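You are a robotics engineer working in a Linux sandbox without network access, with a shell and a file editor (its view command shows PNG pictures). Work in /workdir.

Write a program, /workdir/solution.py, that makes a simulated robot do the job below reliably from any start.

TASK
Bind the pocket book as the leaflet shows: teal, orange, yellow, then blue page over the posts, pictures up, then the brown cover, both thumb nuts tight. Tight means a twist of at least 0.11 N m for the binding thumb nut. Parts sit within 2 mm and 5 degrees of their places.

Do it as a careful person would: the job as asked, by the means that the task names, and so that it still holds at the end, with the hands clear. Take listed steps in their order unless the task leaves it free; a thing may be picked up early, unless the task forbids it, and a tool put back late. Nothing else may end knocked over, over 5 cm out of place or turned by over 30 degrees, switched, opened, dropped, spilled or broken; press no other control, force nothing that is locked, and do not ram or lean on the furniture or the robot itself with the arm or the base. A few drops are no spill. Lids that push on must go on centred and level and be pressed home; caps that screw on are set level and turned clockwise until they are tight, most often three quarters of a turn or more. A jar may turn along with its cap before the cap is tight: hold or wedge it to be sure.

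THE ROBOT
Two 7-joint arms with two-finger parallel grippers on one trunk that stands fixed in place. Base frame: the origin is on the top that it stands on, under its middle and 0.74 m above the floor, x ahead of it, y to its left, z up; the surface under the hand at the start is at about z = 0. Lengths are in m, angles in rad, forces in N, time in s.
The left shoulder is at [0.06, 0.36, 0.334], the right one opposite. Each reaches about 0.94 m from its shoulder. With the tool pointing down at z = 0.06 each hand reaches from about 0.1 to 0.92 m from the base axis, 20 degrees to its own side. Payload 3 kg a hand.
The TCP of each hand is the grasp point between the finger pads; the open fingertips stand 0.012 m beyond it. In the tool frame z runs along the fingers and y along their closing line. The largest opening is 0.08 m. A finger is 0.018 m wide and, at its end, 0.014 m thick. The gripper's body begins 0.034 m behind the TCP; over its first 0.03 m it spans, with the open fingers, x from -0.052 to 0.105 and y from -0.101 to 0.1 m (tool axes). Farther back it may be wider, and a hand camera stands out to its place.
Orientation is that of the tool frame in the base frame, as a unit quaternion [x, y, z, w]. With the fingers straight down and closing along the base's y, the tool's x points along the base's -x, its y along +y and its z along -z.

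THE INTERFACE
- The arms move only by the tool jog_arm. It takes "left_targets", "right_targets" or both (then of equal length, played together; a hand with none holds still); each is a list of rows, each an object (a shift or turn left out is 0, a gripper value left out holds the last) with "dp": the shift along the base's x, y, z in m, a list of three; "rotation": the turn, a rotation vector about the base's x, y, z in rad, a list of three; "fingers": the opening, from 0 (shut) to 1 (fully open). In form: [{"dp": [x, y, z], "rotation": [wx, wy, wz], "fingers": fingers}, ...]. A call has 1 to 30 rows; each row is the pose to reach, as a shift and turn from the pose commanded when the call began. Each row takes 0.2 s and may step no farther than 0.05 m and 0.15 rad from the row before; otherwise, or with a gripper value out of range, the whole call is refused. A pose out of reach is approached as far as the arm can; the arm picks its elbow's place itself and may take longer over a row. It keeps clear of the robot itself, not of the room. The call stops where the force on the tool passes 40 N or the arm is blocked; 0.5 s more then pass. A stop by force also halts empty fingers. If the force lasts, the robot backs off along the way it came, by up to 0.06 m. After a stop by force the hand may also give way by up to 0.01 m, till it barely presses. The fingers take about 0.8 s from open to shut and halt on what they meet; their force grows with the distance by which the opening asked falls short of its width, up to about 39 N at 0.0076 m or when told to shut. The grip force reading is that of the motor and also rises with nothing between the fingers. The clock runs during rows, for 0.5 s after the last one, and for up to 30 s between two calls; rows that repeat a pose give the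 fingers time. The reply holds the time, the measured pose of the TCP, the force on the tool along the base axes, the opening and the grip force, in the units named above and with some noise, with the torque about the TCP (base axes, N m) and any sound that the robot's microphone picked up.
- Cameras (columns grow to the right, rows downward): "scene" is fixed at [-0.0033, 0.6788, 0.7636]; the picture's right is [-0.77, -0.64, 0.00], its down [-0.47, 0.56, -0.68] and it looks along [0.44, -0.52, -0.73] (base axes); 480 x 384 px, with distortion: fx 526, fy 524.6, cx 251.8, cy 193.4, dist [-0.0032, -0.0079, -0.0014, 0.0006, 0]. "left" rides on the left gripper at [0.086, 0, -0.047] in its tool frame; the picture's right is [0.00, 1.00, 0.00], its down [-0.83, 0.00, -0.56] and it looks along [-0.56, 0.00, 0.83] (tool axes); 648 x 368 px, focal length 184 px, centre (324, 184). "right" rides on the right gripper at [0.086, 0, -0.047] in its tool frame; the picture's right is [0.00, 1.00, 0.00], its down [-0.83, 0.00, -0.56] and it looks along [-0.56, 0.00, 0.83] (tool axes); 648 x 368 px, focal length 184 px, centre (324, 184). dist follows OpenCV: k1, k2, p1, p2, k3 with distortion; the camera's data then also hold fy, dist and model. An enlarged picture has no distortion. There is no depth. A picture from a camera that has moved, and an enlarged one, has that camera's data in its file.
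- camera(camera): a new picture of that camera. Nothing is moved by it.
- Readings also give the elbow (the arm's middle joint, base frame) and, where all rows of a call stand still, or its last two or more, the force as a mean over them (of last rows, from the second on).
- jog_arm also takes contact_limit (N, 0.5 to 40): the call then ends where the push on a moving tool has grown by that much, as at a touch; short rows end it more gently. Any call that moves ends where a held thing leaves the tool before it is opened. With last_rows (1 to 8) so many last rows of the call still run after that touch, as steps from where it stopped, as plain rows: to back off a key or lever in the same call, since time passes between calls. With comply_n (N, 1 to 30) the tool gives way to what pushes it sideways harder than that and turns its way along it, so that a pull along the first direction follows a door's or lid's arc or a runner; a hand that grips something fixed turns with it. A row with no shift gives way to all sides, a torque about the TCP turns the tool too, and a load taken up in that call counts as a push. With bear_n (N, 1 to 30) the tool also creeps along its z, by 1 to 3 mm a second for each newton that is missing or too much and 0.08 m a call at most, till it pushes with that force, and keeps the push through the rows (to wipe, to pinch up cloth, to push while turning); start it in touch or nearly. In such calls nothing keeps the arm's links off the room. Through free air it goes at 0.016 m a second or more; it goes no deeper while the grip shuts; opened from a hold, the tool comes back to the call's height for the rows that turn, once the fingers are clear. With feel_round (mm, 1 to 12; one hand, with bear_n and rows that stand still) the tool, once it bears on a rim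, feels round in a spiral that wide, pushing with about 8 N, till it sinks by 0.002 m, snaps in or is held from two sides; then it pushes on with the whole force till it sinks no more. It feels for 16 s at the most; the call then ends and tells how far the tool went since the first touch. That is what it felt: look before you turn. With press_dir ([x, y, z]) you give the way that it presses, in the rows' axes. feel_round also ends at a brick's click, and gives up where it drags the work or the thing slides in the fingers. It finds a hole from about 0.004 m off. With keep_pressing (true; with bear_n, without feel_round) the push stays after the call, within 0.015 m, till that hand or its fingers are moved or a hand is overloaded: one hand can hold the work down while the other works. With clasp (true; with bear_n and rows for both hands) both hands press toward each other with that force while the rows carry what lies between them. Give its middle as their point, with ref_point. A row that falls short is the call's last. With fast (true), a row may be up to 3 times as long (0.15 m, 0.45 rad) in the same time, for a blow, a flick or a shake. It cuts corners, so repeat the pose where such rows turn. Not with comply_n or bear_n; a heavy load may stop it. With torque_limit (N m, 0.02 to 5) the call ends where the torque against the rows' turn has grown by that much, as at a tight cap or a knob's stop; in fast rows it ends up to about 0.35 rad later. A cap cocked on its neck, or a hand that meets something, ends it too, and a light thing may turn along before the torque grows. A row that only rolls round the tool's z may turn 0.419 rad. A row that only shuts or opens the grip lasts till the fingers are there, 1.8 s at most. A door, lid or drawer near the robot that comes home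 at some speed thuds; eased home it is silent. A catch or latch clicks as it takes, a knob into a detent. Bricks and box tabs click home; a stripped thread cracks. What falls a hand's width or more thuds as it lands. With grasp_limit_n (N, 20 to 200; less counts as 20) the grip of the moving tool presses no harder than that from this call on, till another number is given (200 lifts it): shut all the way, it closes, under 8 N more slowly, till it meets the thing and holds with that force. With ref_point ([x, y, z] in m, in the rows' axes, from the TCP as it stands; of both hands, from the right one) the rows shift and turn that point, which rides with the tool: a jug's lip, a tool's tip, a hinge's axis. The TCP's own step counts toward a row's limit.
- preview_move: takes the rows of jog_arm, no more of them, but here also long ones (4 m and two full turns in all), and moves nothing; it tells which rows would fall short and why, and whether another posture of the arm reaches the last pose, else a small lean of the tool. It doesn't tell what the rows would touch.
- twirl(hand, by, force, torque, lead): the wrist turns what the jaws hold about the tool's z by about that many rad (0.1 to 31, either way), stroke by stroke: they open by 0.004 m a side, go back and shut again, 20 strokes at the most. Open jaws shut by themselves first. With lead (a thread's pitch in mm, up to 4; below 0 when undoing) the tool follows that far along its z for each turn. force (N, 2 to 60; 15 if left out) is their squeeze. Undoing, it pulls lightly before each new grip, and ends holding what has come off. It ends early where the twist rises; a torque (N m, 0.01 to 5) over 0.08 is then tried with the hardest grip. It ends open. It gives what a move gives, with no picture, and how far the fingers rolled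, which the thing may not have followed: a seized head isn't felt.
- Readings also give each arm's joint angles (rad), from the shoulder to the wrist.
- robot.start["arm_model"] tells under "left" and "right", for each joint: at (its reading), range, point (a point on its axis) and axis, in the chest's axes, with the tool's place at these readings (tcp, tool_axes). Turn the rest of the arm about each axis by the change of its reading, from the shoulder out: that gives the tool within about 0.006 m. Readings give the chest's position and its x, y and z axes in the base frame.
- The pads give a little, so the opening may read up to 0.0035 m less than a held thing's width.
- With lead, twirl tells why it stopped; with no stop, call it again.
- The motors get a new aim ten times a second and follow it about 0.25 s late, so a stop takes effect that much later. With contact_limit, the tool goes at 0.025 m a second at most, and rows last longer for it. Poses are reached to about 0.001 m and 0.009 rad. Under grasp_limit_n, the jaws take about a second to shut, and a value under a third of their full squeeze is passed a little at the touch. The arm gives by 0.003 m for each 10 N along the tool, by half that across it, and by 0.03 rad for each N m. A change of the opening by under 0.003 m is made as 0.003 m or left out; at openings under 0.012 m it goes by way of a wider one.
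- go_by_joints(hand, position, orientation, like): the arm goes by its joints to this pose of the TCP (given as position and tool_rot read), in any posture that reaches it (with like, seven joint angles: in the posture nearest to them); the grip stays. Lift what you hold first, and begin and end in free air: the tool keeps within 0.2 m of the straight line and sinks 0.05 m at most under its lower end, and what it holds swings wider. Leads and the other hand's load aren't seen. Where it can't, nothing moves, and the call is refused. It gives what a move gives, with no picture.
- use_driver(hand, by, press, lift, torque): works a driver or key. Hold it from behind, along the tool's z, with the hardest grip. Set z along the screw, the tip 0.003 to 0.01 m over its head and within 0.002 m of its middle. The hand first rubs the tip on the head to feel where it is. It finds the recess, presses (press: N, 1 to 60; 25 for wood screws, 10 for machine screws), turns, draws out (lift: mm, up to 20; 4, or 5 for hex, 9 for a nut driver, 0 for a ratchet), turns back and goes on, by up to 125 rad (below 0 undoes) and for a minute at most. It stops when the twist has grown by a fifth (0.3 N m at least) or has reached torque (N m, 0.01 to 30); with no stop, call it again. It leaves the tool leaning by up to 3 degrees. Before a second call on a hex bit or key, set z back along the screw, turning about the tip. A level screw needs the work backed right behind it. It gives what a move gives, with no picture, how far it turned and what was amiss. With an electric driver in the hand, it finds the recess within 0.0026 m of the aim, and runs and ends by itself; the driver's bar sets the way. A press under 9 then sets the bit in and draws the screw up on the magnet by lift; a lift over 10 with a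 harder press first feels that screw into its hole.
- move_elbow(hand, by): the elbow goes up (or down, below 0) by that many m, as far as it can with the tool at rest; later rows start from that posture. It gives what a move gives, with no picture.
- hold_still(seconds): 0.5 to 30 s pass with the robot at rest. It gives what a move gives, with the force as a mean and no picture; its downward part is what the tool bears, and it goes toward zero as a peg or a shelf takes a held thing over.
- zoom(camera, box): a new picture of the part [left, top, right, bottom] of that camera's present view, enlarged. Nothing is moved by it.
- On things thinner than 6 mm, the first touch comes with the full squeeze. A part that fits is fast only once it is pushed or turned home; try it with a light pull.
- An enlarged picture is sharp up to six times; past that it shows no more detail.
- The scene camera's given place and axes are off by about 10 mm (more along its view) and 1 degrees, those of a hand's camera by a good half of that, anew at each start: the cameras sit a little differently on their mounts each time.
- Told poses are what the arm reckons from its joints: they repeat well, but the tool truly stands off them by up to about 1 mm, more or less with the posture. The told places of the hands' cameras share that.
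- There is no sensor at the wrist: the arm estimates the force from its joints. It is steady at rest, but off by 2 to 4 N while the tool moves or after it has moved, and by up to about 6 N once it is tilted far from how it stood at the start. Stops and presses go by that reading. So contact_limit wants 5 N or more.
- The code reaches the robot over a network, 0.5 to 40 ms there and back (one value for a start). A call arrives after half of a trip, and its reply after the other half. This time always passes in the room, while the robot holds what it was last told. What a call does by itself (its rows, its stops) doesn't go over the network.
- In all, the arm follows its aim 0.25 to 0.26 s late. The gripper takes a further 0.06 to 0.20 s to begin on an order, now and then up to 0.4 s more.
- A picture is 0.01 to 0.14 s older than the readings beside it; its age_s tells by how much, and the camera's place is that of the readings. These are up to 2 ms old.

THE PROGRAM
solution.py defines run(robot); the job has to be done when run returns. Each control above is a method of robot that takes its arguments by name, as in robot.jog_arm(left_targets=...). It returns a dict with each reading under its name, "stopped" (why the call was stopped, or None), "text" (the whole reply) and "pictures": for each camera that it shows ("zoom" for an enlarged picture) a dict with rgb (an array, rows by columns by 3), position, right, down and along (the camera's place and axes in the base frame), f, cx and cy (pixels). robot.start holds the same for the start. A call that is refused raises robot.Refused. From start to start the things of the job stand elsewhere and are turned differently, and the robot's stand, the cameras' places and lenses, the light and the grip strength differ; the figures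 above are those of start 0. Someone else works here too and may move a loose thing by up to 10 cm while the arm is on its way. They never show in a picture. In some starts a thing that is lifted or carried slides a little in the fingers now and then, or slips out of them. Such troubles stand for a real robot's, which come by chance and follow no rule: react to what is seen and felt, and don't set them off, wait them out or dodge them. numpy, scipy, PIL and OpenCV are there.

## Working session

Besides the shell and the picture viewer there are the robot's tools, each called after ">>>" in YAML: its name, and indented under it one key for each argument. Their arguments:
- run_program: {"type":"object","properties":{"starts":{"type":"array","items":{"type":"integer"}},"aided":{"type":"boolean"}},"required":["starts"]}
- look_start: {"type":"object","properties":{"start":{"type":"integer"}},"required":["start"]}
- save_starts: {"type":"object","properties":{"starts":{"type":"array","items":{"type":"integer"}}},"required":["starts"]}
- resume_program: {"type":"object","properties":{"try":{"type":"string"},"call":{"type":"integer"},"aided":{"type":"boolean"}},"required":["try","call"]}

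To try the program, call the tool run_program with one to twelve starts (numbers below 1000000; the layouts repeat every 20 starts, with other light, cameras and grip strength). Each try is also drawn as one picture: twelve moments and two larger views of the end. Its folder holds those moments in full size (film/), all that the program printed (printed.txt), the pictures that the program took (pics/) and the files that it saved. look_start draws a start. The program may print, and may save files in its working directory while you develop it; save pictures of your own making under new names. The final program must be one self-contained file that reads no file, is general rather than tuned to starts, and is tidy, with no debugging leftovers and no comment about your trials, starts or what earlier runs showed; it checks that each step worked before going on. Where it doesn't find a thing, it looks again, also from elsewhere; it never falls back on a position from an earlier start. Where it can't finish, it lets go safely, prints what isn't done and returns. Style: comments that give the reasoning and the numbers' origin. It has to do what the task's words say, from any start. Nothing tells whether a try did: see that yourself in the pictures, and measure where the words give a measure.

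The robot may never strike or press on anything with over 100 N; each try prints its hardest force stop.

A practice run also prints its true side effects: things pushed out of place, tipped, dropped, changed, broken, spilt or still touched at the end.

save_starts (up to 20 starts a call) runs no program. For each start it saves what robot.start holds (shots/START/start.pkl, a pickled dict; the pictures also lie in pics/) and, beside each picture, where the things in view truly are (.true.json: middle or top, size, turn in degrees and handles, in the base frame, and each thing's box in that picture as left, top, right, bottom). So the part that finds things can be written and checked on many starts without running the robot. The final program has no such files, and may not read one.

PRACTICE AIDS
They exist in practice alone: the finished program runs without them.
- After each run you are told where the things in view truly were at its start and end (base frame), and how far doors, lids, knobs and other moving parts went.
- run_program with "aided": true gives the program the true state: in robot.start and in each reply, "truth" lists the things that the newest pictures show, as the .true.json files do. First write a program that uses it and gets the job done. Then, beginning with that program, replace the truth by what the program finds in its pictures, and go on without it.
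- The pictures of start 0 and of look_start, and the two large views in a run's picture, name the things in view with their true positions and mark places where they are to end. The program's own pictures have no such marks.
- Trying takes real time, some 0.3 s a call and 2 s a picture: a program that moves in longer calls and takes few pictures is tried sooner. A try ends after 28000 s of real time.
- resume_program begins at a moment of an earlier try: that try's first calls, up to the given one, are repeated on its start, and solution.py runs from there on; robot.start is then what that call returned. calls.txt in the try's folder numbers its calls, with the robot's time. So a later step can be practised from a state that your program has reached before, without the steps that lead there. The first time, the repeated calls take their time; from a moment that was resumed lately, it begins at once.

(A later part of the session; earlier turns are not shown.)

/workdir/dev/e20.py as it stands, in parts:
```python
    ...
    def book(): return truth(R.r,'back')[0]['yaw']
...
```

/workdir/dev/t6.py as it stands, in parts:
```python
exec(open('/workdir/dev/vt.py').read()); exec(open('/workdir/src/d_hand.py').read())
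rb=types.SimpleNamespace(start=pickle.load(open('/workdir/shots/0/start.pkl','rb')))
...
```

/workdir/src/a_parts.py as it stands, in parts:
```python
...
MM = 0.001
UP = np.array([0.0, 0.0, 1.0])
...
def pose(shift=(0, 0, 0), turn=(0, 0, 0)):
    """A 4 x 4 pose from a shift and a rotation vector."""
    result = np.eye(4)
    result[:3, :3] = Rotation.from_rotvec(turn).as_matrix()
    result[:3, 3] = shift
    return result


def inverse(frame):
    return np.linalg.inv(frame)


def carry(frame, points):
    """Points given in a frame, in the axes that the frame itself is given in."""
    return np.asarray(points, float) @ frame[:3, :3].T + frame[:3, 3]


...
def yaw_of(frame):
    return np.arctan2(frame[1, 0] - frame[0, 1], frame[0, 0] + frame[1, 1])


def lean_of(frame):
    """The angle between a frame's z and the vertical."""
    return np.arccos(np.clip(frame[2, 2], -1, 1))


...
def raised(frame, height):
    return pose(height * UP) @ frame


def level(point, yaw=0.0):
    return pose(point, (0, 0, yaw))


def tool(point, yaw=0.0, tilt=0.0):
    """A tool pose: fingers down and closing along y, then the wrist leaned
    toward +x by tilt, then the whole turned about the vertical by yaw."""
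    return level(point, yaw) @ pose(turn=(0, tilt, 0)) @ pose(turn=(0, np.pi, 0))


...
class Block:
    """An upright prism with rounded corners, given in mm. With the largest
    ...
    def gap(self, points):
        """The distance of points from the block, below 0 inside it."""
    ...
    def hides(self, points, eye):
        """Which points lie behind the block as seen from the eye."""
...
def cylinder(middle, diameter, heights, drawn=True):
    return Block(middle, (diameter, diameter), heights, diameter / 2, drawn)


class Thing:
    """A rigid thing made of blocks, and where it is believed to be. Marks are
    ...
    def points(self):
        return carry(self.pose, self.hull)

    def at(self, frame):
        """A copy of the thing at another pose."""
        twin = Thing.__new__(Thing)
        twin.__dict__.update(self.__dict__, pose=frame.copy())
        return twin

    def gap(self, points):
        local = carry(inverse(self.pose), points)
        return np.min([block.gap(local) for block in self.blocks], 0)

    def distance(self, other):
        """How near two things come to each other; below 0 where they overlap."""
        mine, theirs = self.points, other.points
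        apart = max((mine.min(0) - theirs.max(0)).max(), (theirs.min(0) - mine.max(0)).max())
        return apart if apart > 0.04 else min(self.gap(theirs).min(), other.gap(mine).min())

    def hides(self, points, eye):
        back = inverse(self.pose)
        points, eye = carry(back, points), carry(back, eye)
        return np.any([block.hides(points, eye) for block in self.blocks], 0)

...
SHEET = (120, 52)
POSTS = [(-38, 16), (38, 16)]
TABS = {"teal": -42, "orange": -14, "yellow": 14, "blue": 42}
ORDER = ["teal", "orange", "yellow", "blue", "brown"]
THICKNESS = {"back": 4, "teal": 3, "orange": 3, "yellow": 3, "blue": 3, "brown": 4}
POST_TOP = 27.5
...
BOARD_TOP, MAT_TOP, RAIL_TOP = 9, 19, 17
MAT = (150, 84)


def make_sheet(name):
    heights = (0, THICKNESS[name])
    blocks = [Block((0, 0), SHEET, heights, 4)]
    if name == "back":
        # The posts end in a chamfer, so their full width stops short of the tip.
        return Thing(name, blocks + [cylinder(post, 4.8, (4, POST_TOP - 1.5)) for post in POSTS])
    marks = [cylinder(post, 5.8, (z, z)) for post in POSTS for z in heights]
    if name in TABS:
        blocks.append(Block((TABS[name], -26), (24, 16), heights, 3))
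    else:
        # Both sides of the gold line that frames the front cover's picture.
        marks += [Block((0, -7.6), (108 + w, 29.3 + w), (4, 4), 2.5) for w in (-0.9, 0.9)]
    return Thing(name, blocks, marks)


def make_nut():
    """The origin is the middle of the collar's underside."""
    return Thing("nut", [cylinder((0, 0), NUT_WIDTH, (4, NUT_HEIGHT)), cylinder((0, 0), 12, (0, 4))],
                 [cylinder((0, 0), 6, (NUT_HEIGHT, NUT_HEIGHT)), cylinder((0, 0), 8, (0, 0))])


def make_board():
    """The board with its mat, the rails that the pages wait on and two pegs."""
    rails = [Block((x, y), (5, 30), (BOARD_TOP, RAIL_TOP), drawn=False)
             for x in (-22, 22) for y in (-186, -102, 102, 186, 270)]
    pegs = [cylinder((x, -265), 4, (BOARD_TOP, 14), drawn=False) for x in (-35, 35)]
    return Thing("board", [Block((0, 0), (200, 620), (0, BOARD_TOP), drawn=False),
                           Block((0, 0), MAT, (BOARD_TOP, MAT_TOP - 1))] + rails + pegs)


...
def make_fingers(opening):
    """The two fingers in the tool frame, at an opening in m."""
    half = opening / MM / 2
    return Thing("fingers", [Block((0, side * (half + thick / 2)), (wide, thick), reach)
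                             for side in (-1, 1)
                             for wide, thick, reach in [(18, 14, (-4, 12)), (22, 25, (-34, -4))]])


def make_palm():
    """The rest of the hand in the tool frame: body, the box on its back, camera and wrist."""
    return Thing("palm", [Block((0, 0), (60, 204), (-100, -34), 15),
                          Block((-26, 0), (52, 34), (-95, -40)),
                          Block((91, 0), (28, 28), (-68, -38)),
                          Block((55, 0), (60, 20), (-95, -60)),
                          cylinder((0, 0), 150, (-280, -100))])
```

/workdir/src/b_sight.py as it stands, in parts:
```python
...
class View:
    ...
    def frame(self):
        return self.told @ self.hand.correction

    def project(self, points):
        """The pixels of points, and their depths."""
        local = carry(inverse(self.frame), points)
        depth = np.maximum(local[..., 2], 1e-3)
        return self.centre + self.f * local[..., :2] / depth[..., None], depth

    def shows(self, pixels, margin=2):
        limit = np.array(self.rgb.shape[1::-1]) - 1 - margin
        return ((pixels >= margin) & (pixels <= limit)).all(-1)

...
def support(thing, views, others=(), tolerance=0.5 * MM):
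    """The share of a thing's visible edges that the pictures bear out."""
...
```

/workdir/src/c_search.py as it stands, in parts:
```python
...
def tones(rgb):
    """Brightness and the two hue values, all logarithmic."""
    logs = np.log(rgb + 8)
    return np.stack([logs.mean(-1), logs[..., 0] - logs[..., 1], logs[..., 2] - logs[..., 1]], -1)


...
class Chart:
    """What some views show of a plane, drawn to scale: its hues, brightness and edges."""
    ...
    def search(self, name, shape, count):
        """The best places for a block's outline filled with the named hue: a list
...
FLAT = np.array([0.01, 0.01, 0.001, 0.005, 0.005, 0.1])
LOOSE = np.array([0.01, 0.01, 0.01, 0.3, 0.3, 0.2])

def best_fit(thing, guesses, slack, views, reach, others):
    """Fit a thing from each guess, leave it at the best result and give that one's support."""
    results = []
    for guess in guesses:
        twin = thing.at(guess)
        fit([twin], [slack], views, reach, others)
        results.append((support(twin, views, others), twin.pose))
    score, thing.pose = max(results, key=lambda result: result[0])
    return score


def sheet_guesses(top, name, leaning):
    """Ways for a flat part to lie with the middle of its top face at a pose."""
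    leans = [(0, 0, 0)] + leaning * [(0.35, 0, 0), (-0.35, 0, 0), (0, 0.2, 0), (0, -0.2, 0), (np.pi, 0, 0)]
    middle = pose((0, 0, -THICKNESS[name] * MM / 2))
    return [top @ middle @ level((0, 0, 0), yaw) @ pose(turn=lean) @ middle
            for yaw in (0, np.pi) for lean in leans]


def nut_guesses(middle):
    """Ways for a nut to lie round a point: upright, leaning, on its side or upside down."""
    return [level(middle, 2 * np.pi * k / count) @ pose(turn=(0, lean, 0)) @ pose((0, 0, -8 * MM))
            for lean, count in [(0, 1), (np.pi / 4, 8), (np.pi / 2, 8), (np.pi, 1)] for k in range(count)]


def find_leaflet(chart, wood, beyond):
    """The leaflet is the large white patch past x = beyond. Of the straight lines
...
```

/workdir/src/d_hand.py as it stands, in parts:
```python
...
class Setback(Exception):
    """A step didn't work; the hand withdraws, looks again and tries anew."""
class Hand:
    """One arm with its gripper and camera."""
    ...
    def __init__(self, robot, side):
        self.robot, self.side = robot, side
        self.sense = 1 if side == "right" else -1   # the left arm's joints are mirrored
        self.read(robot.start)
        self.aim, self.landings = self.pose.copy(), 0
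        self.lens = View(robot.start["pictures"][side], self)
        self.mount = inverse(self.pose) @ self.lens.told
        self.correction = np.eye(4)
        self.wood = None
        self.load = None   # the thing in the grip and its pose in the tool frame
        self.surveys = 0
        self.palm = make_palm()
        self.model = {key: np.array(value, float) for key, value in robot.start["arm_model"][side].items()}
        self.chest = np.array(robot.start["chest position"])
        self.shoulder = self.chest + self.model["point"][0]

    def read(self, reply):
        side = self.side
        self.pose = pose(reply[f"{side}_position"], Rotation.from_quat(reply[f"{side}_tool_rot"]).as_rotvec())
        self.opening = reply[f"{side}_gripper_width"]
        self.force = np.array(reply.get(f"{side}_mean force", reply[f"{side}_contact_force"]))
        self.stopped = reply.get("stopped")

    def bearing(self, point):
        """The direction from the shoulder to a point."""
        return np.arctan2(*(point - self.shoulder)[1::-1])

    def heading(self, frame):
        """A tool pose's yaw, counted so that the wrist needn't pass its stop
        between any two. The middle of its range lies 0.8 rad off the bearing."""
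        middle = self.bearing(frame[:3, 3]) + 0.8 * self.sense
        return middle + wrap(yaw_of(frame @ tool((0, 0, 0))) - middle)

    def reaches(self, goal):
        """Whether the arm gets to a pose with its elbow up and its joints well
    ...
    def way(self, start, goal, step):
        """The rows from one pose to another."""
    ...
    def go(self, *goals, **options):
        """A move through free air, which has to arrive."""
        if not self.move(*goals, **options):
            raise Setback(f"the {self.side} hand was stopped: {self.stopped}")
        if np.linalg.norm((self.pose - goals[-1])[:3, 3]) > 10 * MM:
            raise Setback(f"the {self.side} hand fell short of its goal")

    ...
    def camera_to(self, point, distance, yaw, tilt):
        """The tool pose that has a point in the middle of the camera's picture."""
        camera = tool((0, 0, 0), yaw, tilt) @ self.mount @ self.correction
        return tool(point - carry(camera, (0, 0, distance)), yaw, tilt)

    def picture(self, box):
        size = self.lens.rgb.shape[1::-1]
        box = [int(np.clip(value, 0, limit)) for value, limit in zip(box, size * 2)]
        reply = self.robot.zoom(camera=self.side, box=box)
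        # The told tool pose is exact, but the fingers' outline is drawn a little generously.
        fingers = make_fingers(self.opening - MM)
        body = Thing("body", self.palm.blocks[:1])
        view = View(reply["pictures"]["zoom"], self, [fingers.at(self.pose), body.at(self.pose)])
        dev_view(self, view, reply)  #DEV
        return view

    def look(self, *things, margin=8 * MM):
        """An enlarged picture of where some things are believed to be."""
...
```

```bash
cd /workdir; python3 - <<'E'
s=open('src/a_parts.py').read()
a=s.index('def make_sheet'); b=s.index('def make_nut')
s=s[:a]+'''def sheet_shape(name, floor=0):
    """The blocks and marks of a page or cover whose underside is at a height."""
    heights = (floor, floor + THICKNESS[name])
    blocks = [Block((0, 0), SHEET, heights, 4)]
    marks = [cylinder(post, 5.8, (z, z)) for post in POSTS for z in heights if name != "back"]
    if name in TABS:
        blocks.append(Block((TABS[name], -26), (24, 16), heights, 3))
    if name == "brown":
        # Both sides of the gold line that frames its picture.
        marks += [Block((0, -7.6), (108 + line, 29.3 + line), heights[1:] * 2, 2.5) for line in (-0.9, 0.9)]
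    return blocks, marks


def make_sheet(name):
    return Thing(name, *sheet_shape(name))


def post_blocks(floor):
    """The posts above a height; each ends in a chamfer."""
    return [cylinder(post, *size) for post in POSTS
            for size in [(4.8, (floor, POST_TOP - 1.5)), (3.5, (POST_TOP - 1.5, POST_TOP))]]


def make_book(count):
    """The back cover with its posts and so many layers on it."""
    blocks, floor = [], 0
    for name in ["back", *ORDER[:count]]:
        layer, marks = sheet_shape(name, floor)
        blocks, floor = layer + blocks, floor + THICKNESS[name]
    return Thing("book", blocks + post_blocks(floor), marks)


def stack_height(count):
    return sum(THICKNESS[name] for name in ["back", *ORDER[:count]])


'''+s[b:]
open('src/a_parts.py','w').write(s)
s=open('src/c_search.py').read()
a=s.index('def best_fit'); b=s.index('def nut_guesses')
s=s[:a]+'''def best_fit(thing, guesses, slack, views, reach, others, enough=1.0):
    """Fit a thing from each guess in turn, or till one's support is enough.
    Leaves it at the best result and gives that one's support."""
    best = -1
    for guess in guesses:
        twin = thing.at(guess)
        # A guess at the wrong height is right in one view only, so that one comes first.
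        for some in [views[:1], views][:len(views)]:
            fit([twin], [slack], some, reach, others)
        score = support(twin, views, others)
        if score > best:
            best, thing.pose = score, twin.pose
        if best >= enough:
            break
    return best


def sheet_guesses(top, thickness, leaning=False):
    """Ways for a flat part to lie with the middle of its top face at a pose."""
    leans = [(0, 0, 0)] + leaning * [(0.35, 0, 0), (-0.35, 0, 0), (0, 0.2, 0), (0, -0.2, 0), (np.pi, 0, 0)]
    half = pose((0, 0, -thickness * MM / 2))
    return [top @ half @ level((0, 0, 0), yaw) @ pose(turn=lean) @ half for yaw in (0, np.pi) for lean in leans]


'''+s[b:]
open('src/c_search.py','w').write(s)
E
cat > src/e_bench.py <<'E'


# ---------------------------------------------------------------- the bench

# A thing counts as seen where this share of its edges is borne out. Right fits
# reach 0.6 to 0.9; outlines laid anywhere else stay under about 0.4.
SEEN = 0.5

# Where the cameras survey the bench from, in turn, and where an idle hand waits:
# all above the leaflet's top, and the waiting places beyond the other hand's work.
STATIONS = {"left": [(0.40, 0.10), (0.37, 0.20), (0.38, 0.02)],
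            "right": [(0.38, -0.12), (0.36, 0.02), (0.40, -0.25)]}
STATION_HEIGHT = 0.41
RESTS = {"left": tool((0.36, 0.50, 0.33), 0, 0.6), "right": tool((0.45, -0.30, 0.45))}
# Leaned by this much, a hand's camera looks straight down.
CAMERA_DOWN = 0.6


class Bench:
    """What is known of the things on the bench, and the ways to look at them
    and to move among them."""

    def __init__(self, robot):
        self.left, self.right = Hand(robot, "left"), Hand(robot, "right")
        self.board, self.leaflet = make_board(), None
        self.bound, self.book = 0, make_book(0)   # how many layers are on the posts, and the whole stack
        self.posts = None                         # the posts' own pose: the layers have play on them
        self.sheets = {name: make_sheet(name) for name in ORDER}   # those still to be bound
        self.nuts, self.on_post = [], {}          # the nuts that lie about, and those on the posts

    def things(self, *but):
        every = [self.board, self.book, *self.sheets.values(), *self.nuts, *self.on_post.values()]
        return [thing for thing in every if thing.pose is not None and thing not in but]

    def ground(self, point, *but):
        """The height of the highest surface under a point."""
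        heights = np.arange(0.06, 0, -MM / 2)
        line = np.column_stack([np.tile(point[:2], (len(heights), 1)), heights])
        return max(heights[thing.gap(line) <= 0].max(initial=0) for thing in self.things(*but))

    # ------------------------------------------------------------ moving

    def is_clear(self, hand, goal, opening, but=(), finger_room=MM):
        """Whether a hand at a pose keeps off the table, the things and the other hand."""
        fingers, palm = make_fingers(opening).at(goal), hand.palm.at(goal)
        return (all(part.points[:, 2].min() > room and all(part.distance(t) > room for t in self.things(*but))
                    for part, room in [(fingers, finger_room), (palm, 3 * MM)])
                and self.is_roomy(hand, goal))

    def is_roomy(self, hand, goal):
        """Whether it keeps well off the large obstacles, whose shapes are only roughly known."""
        other = self.right if hand is self.left else self.left
        large = [other.palm.at(other.pose), other.fingers.at(other.pose), self.leaflet]
        return all(part.at(goal).distance(thing) > 15 * MM
                   for part in (hand.palm, hand.fingers) for thing in large if thing)

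    def travel(self, hand, goal, **options):
        """Go to a pose, high enough on the way to pass over the book's posts and nuts."""
        parts = [hand.fingers, hand.palm]
        parts += [hand.load.at(hand.grip)] if hand.load else []
        ceiling = max([thing.points[:, 2].max() for thing in self.things(hand.load)], default=0) + 7 * MM

        def over(frame):
            lowest = min(carry(frame, part.points)[:, 2].min() for part in parts)
            return raised(frame, max(0, ceiling - lowest))

        start, end = over(hand.aim), over(goal)
        # Where the straight way passes too near the leaflet, the hand does its
        # turning nearer the robot, or higher up.
        detours = [[]] + [[pose(shift + (start + end)[:3, 3] / 2 - frame[:3, 3]) @ frame for frame in (start, end)]
                          for shift in [(-0.05, 0, 0), (-0.1, 0, 0.05), (-0.05, 0, 0.2)]]
        for detour in detours:
            stops = [start, *detour, end]
            rows = [row for a, b in zip(stops, stops[1:]) for row in hand.way(a, b, 0.04)]
            if all(self.is_roomy(hand, row) for row in rows[:-1]):
                break
        else:
            raise Setback(f"there is no clear way for the {hand.side} hand")
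        sag = max(over(row)[2, 3] - row[2, 3] for row in rows)
        stops = [raised(stop, sag) for stop in stops]
        hand.go(*[stop for stop in stops if not any(np.allclose(stop, p) for p in (hand.aim, goal))], goal, **options)

    def rest(self, hand):
        self.travel(hand, RESTS[hand.side])

    def viewpoints(self, hand, point, distance, tilts=(0, 0.3, CAMERA_DOWN)):
        """Poses from which a hand's camera can look at a point, the nearest first."""
        poses = [hand.camera_to(point, distance, yaw, tilt)
                 for yaw in np.radians(np.arange(0, 360, 30)) for tilt in tilts]
        poses.sort(key=lambda goal: len(hand.way(hand.aim, goal, 1)))
        return (goal for goal in poses
                if hand.reaches(goal) and self.is_clear(hand, goal, hand.FULL_OPENING, finger_room=12 * MM))

    def look_round(self, hand, thing, distance, count, margin):
        """Close views of a thing from directions at least 25 degrees apart."""
        views = []
        while len(views) < count:
            goal = next((goal for back in (0, 0.05, 0.1) for goal in self.viewpoints(hand, thing.place, distance + back)
                         if all((goal @ hand.mount)[:3, 2] @ view.told[:3, 2] < 0.9 for view in views)), None)
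            if goal is None:
                break
            self.travel(hand, goal, opening=hand.FULL_OPENING)
            views.append(hand.look(thing, margin=margin))
        if not views:
            raise Setback(f"the {hand.side} hand can't get a close look at the {thing.name}")
        return views

    # ------------------------------------------------------------ finding

    def overview(self, hand):
        """The bench from above: two enlarged halves and the whole picture."""
        x, y = STATIONS[hand.side][hand.surveys % len(STATIONS[hand.side])]
        hand.surveys += 1
        self.travel(hand, hand.camera_to((x, y, 0), STATION_HEIGHT, 0, CAMERA_DOWN), opening=hand.FULL_OPENING)
        size = hand.lens.rgb.shape[1::-1] * 2
        views = [hand.picture(np.multiply(box, size))
                 for box in [(0.02, 0.12, 0.6, 0.7), (0.4, 0.12, 0.98, 0.7), (0, 0, 1, 1)]]
        if hand.wood is None:
            # Most of such a picture is the bare table.
            hand.wood = np.median([np.median(tones(view.rgb)[..., 1:], (0, 1)) for view in views[:2]], 0)
        return views

    def spot(self, thing, chart, views):
        """Find the board, the book or a sheet in an overview, lying about flat."""
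        name = ["back", *ORDER][self.bound] if thing is self.book else thing.name
        shape = thing.blocks[0]
        places = chart.search(name, shape, 2)
        dev_note("spot", thing.name, [round(float(p[0]), 2) for p in places])  #DEV
        thing.pose = None
        if places[0][0] < 0.5:
            return False
        nearest = [min(views[:2], key=lambda view: abs(view.project(places[0][1][:3, 3])[0] - view.rgb.shape[1] / 2)[0])]
        top = shape.middle[2] + shape.half[2]
        rest = {self.board: 0, self.book: MAT_TOP * MM}.get(thing, RAIL_TOP * MM)
        guesses = [guess for score, place in places if score > places[0][0] - 0.1
                   for guess in sheet_guesses(along_sight(place, nearest[0], rest + top), top / MM)]
        best_fit(thing, guesses, FLAT, nearest, 4 * MM, [])
        return True

    def spot_nuts(self, views):
        """Note the loose nuts that an overview shows. Gives all places worth a close
        look, the likeliest first; gears and pages can look much like brass."""
        chart = Chart(views, level((0.35, -0.05, 15 * MM)), (0.7, 1.1), 1.5 * MM)
        self.nuts, found = [], []
        for score, place in chart.search("nut", make_nut().blocks[0], 80):
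            point = place[:3, 3]
            sight = [point[None], views[0].frame[:3, 3]]
            if score < 0.4 or any(nut.hides(*sight)[0] for nut in self.on_post.values()):
                continue
            on_sheet = any(thing.hides(*sight)[0] or thing.gap(point) < 12 * MM for thing in self.things(self.board))
            floor = self.ground(along_sight(place, views[0], self.ground(point))[:3, 3])
            nut = make_nut().at(raised(along_sight(place, views[0], floor + 11 * MM), -11 * MM))
            found.append((score - on_sheet, nut))
        found.sort(key=lambda entry: -entry[0])
        self.nuts = [nut for score, nut in found[:len(POSTS) - len(self.on_post)] if score > 0.6]
        dev_note("nuts", [(round(float(s), 2), np.round(n.place, 3).tolist()) for s, n in found[:4]])  #DEV
        return [nut for _, nut in found[:4]]

    def survey(self):
        """Find the board, the book, the leaflet and all loose things, and
        calibrate the left camera on the way."""
        hand = self.left
        views = self.overview(hand)
        chart = Chart(views, level((0.35, 0.1, 21 * MM)), (0.6, 1.2))
        if not (self.spot(self.board, chart, views) and self.spot(self.book, chart, views)):
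            raise Setback("the back cover on its mat isn't to be seen")
        self.leaflet = find_leaflet(Chart(views[2:], level((0.55, 0.1, 0)), (0.5, 1.3), 4 * MM),
                                    hand.wood, self.board.place[0] + 0.08)
        # Four views as differently turned as the arm allows.
        poses = sorted(self.viewpoints(hand, self.book.place, 0.17, (0.3, 0.5, 0.7)), key=hand.heading)
        middle = hand.bearing(self.book.place) - 0.3
        wanted = [(-1.1, 0.3), (-0.4, 0.7), (0.4, 0.3), (1.1, 0.7)]
        self.calibrate(hand, [min(poses, key=lambda p: abs(hand.heading(p) - middle - yaw) + abs(np.pi - lean_of(p) - tilt))
                              for yaw, tilt in wanted if poses], views[:2])
        # The rails lie unevenly, and the back cover is laid out the same way round as they are.
        if self.board.pose[:3, 0] @ self.book.pose[:3, 0] < 0:
            self.board.pose = self.board.pose @ level((0, 0, 0), np.pi)
        chart = Chart(views, level((0.35, 0.1, 21 * MM)), (0.6, 1.2))
        for sheet in self.sheets.values():
            self.spot(sheet, chart, views)
        self.spot_nuts(views)

    def calibrate(self, hand, poses, far_views=()):
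        """Learn how a hand's camera really sits: only with the right mount do
        the mat and the book come out at one place from all sides."""
        views = []
        for goal in poses:
            self.travel(hand, goal, opening=hand.FULL_OPENING)
            views.append(hand.look(self.book, margin=30 * MM))
        if not views:
            raise Setback(f"the {hand.side} hand can't get a close look at the book")
        things, slacks = [self.board, self.book], [FLAT, FLAT]
        heights = [thing.place[2] for thing in things] if hand is self.right else [0, MAT_TOP * MM]
        for reach in (12 * MM, 5 * MM, 2 * MM):
            for thing, height in zip(things, heights):
                thing.pose = level((*thing.place[:2], height), yaw_of(thing.pose))
            fit(things, slacks, views + list(far_views) * (reach < 3 * MM), reach, calibrate=True)
            if reach < 10 * MM:
                # From afar it is hard to tell on which side the posts are.
                best_fit(self.book, [self.book.pose @ level((0, 0, 0), yaw) for yaw in (0, np.pi)],
                         FLAT, views, MM, [])
        scores = [support(self.book, [view]) for view in views]
        dev_note("calibrated", hand.side, p6(hand.correction), np.round(scores, 2), self.book, self.board)  #DEV
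        if min(scores) < SEEN:
            hand.correction = np.eye(4)
            raise Setback(f"the {hand.side} camera's views of the book don't agree")
        self.track_posts(views)

    def track(self, thing, views, slack, reach):
        """Refit a thing that should be about where it was. False, and no change, if it isn't."""
        twin, others = thing.at(thing.pose), self.things(thing, self.board)
        fit([twin], [slack], views, reach, others)
        score = support(twin, views, others)
        dev_note("track", round(score, 2), "moved", p6(inverse(thing.pose) @ twin.pose), twin)  #DEV
        if score >= SEEN:
            thing.pose = twin.pose
        return score >= SEEN

    def track_posts(self, views):
        posts = Thing("posts", post_blocks(stack_height(self.bound))).at(self.book.pose)
        fit([posts], [np.array([0.3 * MM, 0.3 * MM, 0.1 * MM, 1e-3, 1e-3, 0.005])], views, 0.6 * MM,
            self.things(self.book, self.board))
        self.posts = level(posts.place, yaw_of(posts.pose))
        dev_note("posts", p6(inverse(self.book.pose) @ self.posts), p6(self.posts))  #DEV

    def shift_book(self, frame):
        """Note that the book, with the nuts on it, is at a new pose."""
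        change = frame @ inverse(self.book.pose)
        self.book.pose, self.posts = frame, change @ self.posts
        for nut in self.on_post.values():
            nut.pose = change @ nut.pose

    def track_book(self, views, reach=2 * MM):
        twin = self.book.at(level(self.book.place, yaw_of(self.book.pose)))
        others = self.things(self.book, self.board)
        fit([twin], [FLAT], views, reach, others)
        score = support(twin, views, others)
        dev_note("book", round(score, 2), "moved", p6(inverse(self.book.pose) @ twin.pose), twin)  #DEV
        if score >= SEEN:
            self.shift_book(twin.pose)
        return score >= SEEN

    def find_book(self, hand):
        """Measure the book from close by; if it isn't where it was, look for it from above."""
        views = self.look_round(hand, self.book, 0.16, 2, 15 * MM)
        if not self.track_book(views, 5 * MM):
            before, far = self.book.pose, self.overview(hand)
            found = self.spot(self.book, Chart(far, level((0.35, 0.1, 30 * MM)), (0.6, 1.2)), far)
            guess, self.book.pose = self.book.pose, before
            if not found:
                raise Setback("the book isn't to be seen")
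            self.shift_book(guess)
            views = self.look_round(hand, self.book, 0.16, 2, 15 * MM)
            twin = self.book.at(guess)
            guesses = [raised(guess, drop * MM) @ level((0, 0, 0), yaw) for drop in (0, -10, -19) for yaw in (0, np.pi)]
            if best_fit(twin, guesses, LOOSE, views, 6 * MM, self.things(self.book, self.board)) < SEEN:
                raise Setback("the book can't be made out")
            self.shift_book(twin.pose)
        self.track_posts(views)

    def find_sheet(self, sheet):
        """Look for a sheet that has dropped or been moved, and check on the others."""
        hand = self.left
        views = self.overview(hand)
        chart = Chart(views, level((0.35, 0.1, 21 * MM)), (0.6, 1.2))
        if not self.spot(sheet, chart, views):
            raise Setback(f"the {sheet.name} sheet isn't to be seen")
        for other in self.sheets.values():
            if other is not sheet and (other.pose is None or support(other, views[:2], [sheet], MM) < SEEN):
                self.spot(other, chart, views)
        self.spot_nuts(views)
        views = self.look_round(hand, sheet, 0.18, 2, 25 * MM)
        chart = Chart(views[:1], level(sheet.place + THICKNESS[sheet.name] * MM * UP), (0.22, 0.22))
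        guesses = [guess for _, place in chart.search(sheet.name, sheet.blocks[0], 2)
                   for guess in sheet_guesses(place, THICKNESS[sheet.name], leaning=True)]
        score = best_fit(sheet, guesses, LOOSE, views, 6 * MM, [])
        dev_note("found", round(score, 2), sheet)  #DEV
        if score < SEEN:
            raise Setback(f"the {sheet.name} sheet can't be made out")
        for other in self.sheets.values():
            if other is not sheet and other.pose is not None:
                self.track(other, views, FLAT, 3 * MM)

    def find_nut(self, hint=None):
        """A loose nut, measured from close by. A hint says where one was last seen."""
        hand = self.right
        for nut in [hint] if hint else self.spot_nuts(self.overview(hand)):
            views = self.look_round(hand, nut, 0.14, 2, 22 * MM)
            chart = Chart(views[:1], level(nut.place + 9 * MM * UP), (0.08, 0.08), MM)
            middle = chart.search("nut", nut.blocks[0], 1)[0][1][:3, 3]
            twin = nut.at(nut.pose)
            score = best_fit(twin, nut_guesses(middle), np.array([0.008, 0.008, 0.008, 0.4, 0.4, 0.01]),
                             views, 3 * MM, [], enough=0.76)
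            dev_note("found", round(score, 2), twin)  #DEV
            if score > 0.6 and all(np.linalg.norm(twin.place - n.place) > 15 * MM for n in self.on_post.values()):
                self.nuts = [twin] + [n for n in self.nuts if n is not nut and np.linalg.norm(n.place - twin.place) > 0.02]
                return twin
        raise Setback("no loose nut is to be seen")
E
python3 - <<'E'
s=open('/workdir/src/a_parts.py').read()
s=s.replace('''[Block((0, 0), (200, 620), (0, BOARD_TOP), drawn=False),
                           Block((0, 0), MAT, (BOARD_TOP, MAT_TOP - 1))]''','''[Block((0, 0), MAT, (BOARD_TOP, MAT_TOP - 1)),
                           Block((0, 0), BOARD, (0, BOARD_TOP), drawn=False)]''').replace("MAT = (150, 84)","BOARD, MAT = (200, 620), (150, 84)")
open('/workdir/src/a_parts.py','w').write(s)
s=open('/workdir/src/c_search.py').read()
s=s.replace('''def sheet_guesses''','''def along_sight(frame, view, height):
    """A pose slid along the camera's line of sight to a height."""
    sight = view.frame[:3, 3] - frame[:3, 3]
    return pose(sight * (height - frame[2, 3]) / sight[2]) @ frame


def sheet_guesses''')
open('/workdir/src/c_search.py','w').write(s)
s=open('/workdir/src/d_hand.py').read()
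s=s.replace("        self.load = None   # the thing in the grip and its pose in the tool frame\n","        self.load, self.grip = None, None   # the thing in the grip, and its pose in the tool frame\n")
s=s.replace("self.palm = make_palm()","self.palm = make_palm().at(np.eye(4))")
s=s.replace('''        self.force = np.array(''','''        self.fingers = make_fingers(self.opening).at(np.eye(4))
        self.force = np.array(''')
s=s.replace('''        # The told tool pose is exact, but the fingers' outline is drawn a little generously.
        fingers = make_fingers(self.opening - MM)
''','').replace("[fingers.at(self.pose), body","[self.fingers.at(self.pose), body")
s=s.replace('''        self.stopped = reply.get("stopped")
''','''        self.stopped = reply.get("stopped")
        if self.load:
            self.load.pose = self.pose @ self.grip
''')
s=s.replace("        self.load, self.grip = None, None   # the thing in the grip, and its pose in the tool frame\n","").replace("        self.read(robot.start)\n","        self.load, self.grip = None, None   # the thing in the grip, and its pose in the tool frame\n        self.read(robot.start)\n")
open('/workdir/src/d_hand.py','w').write(s)
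E
```

```text
(no output)
```

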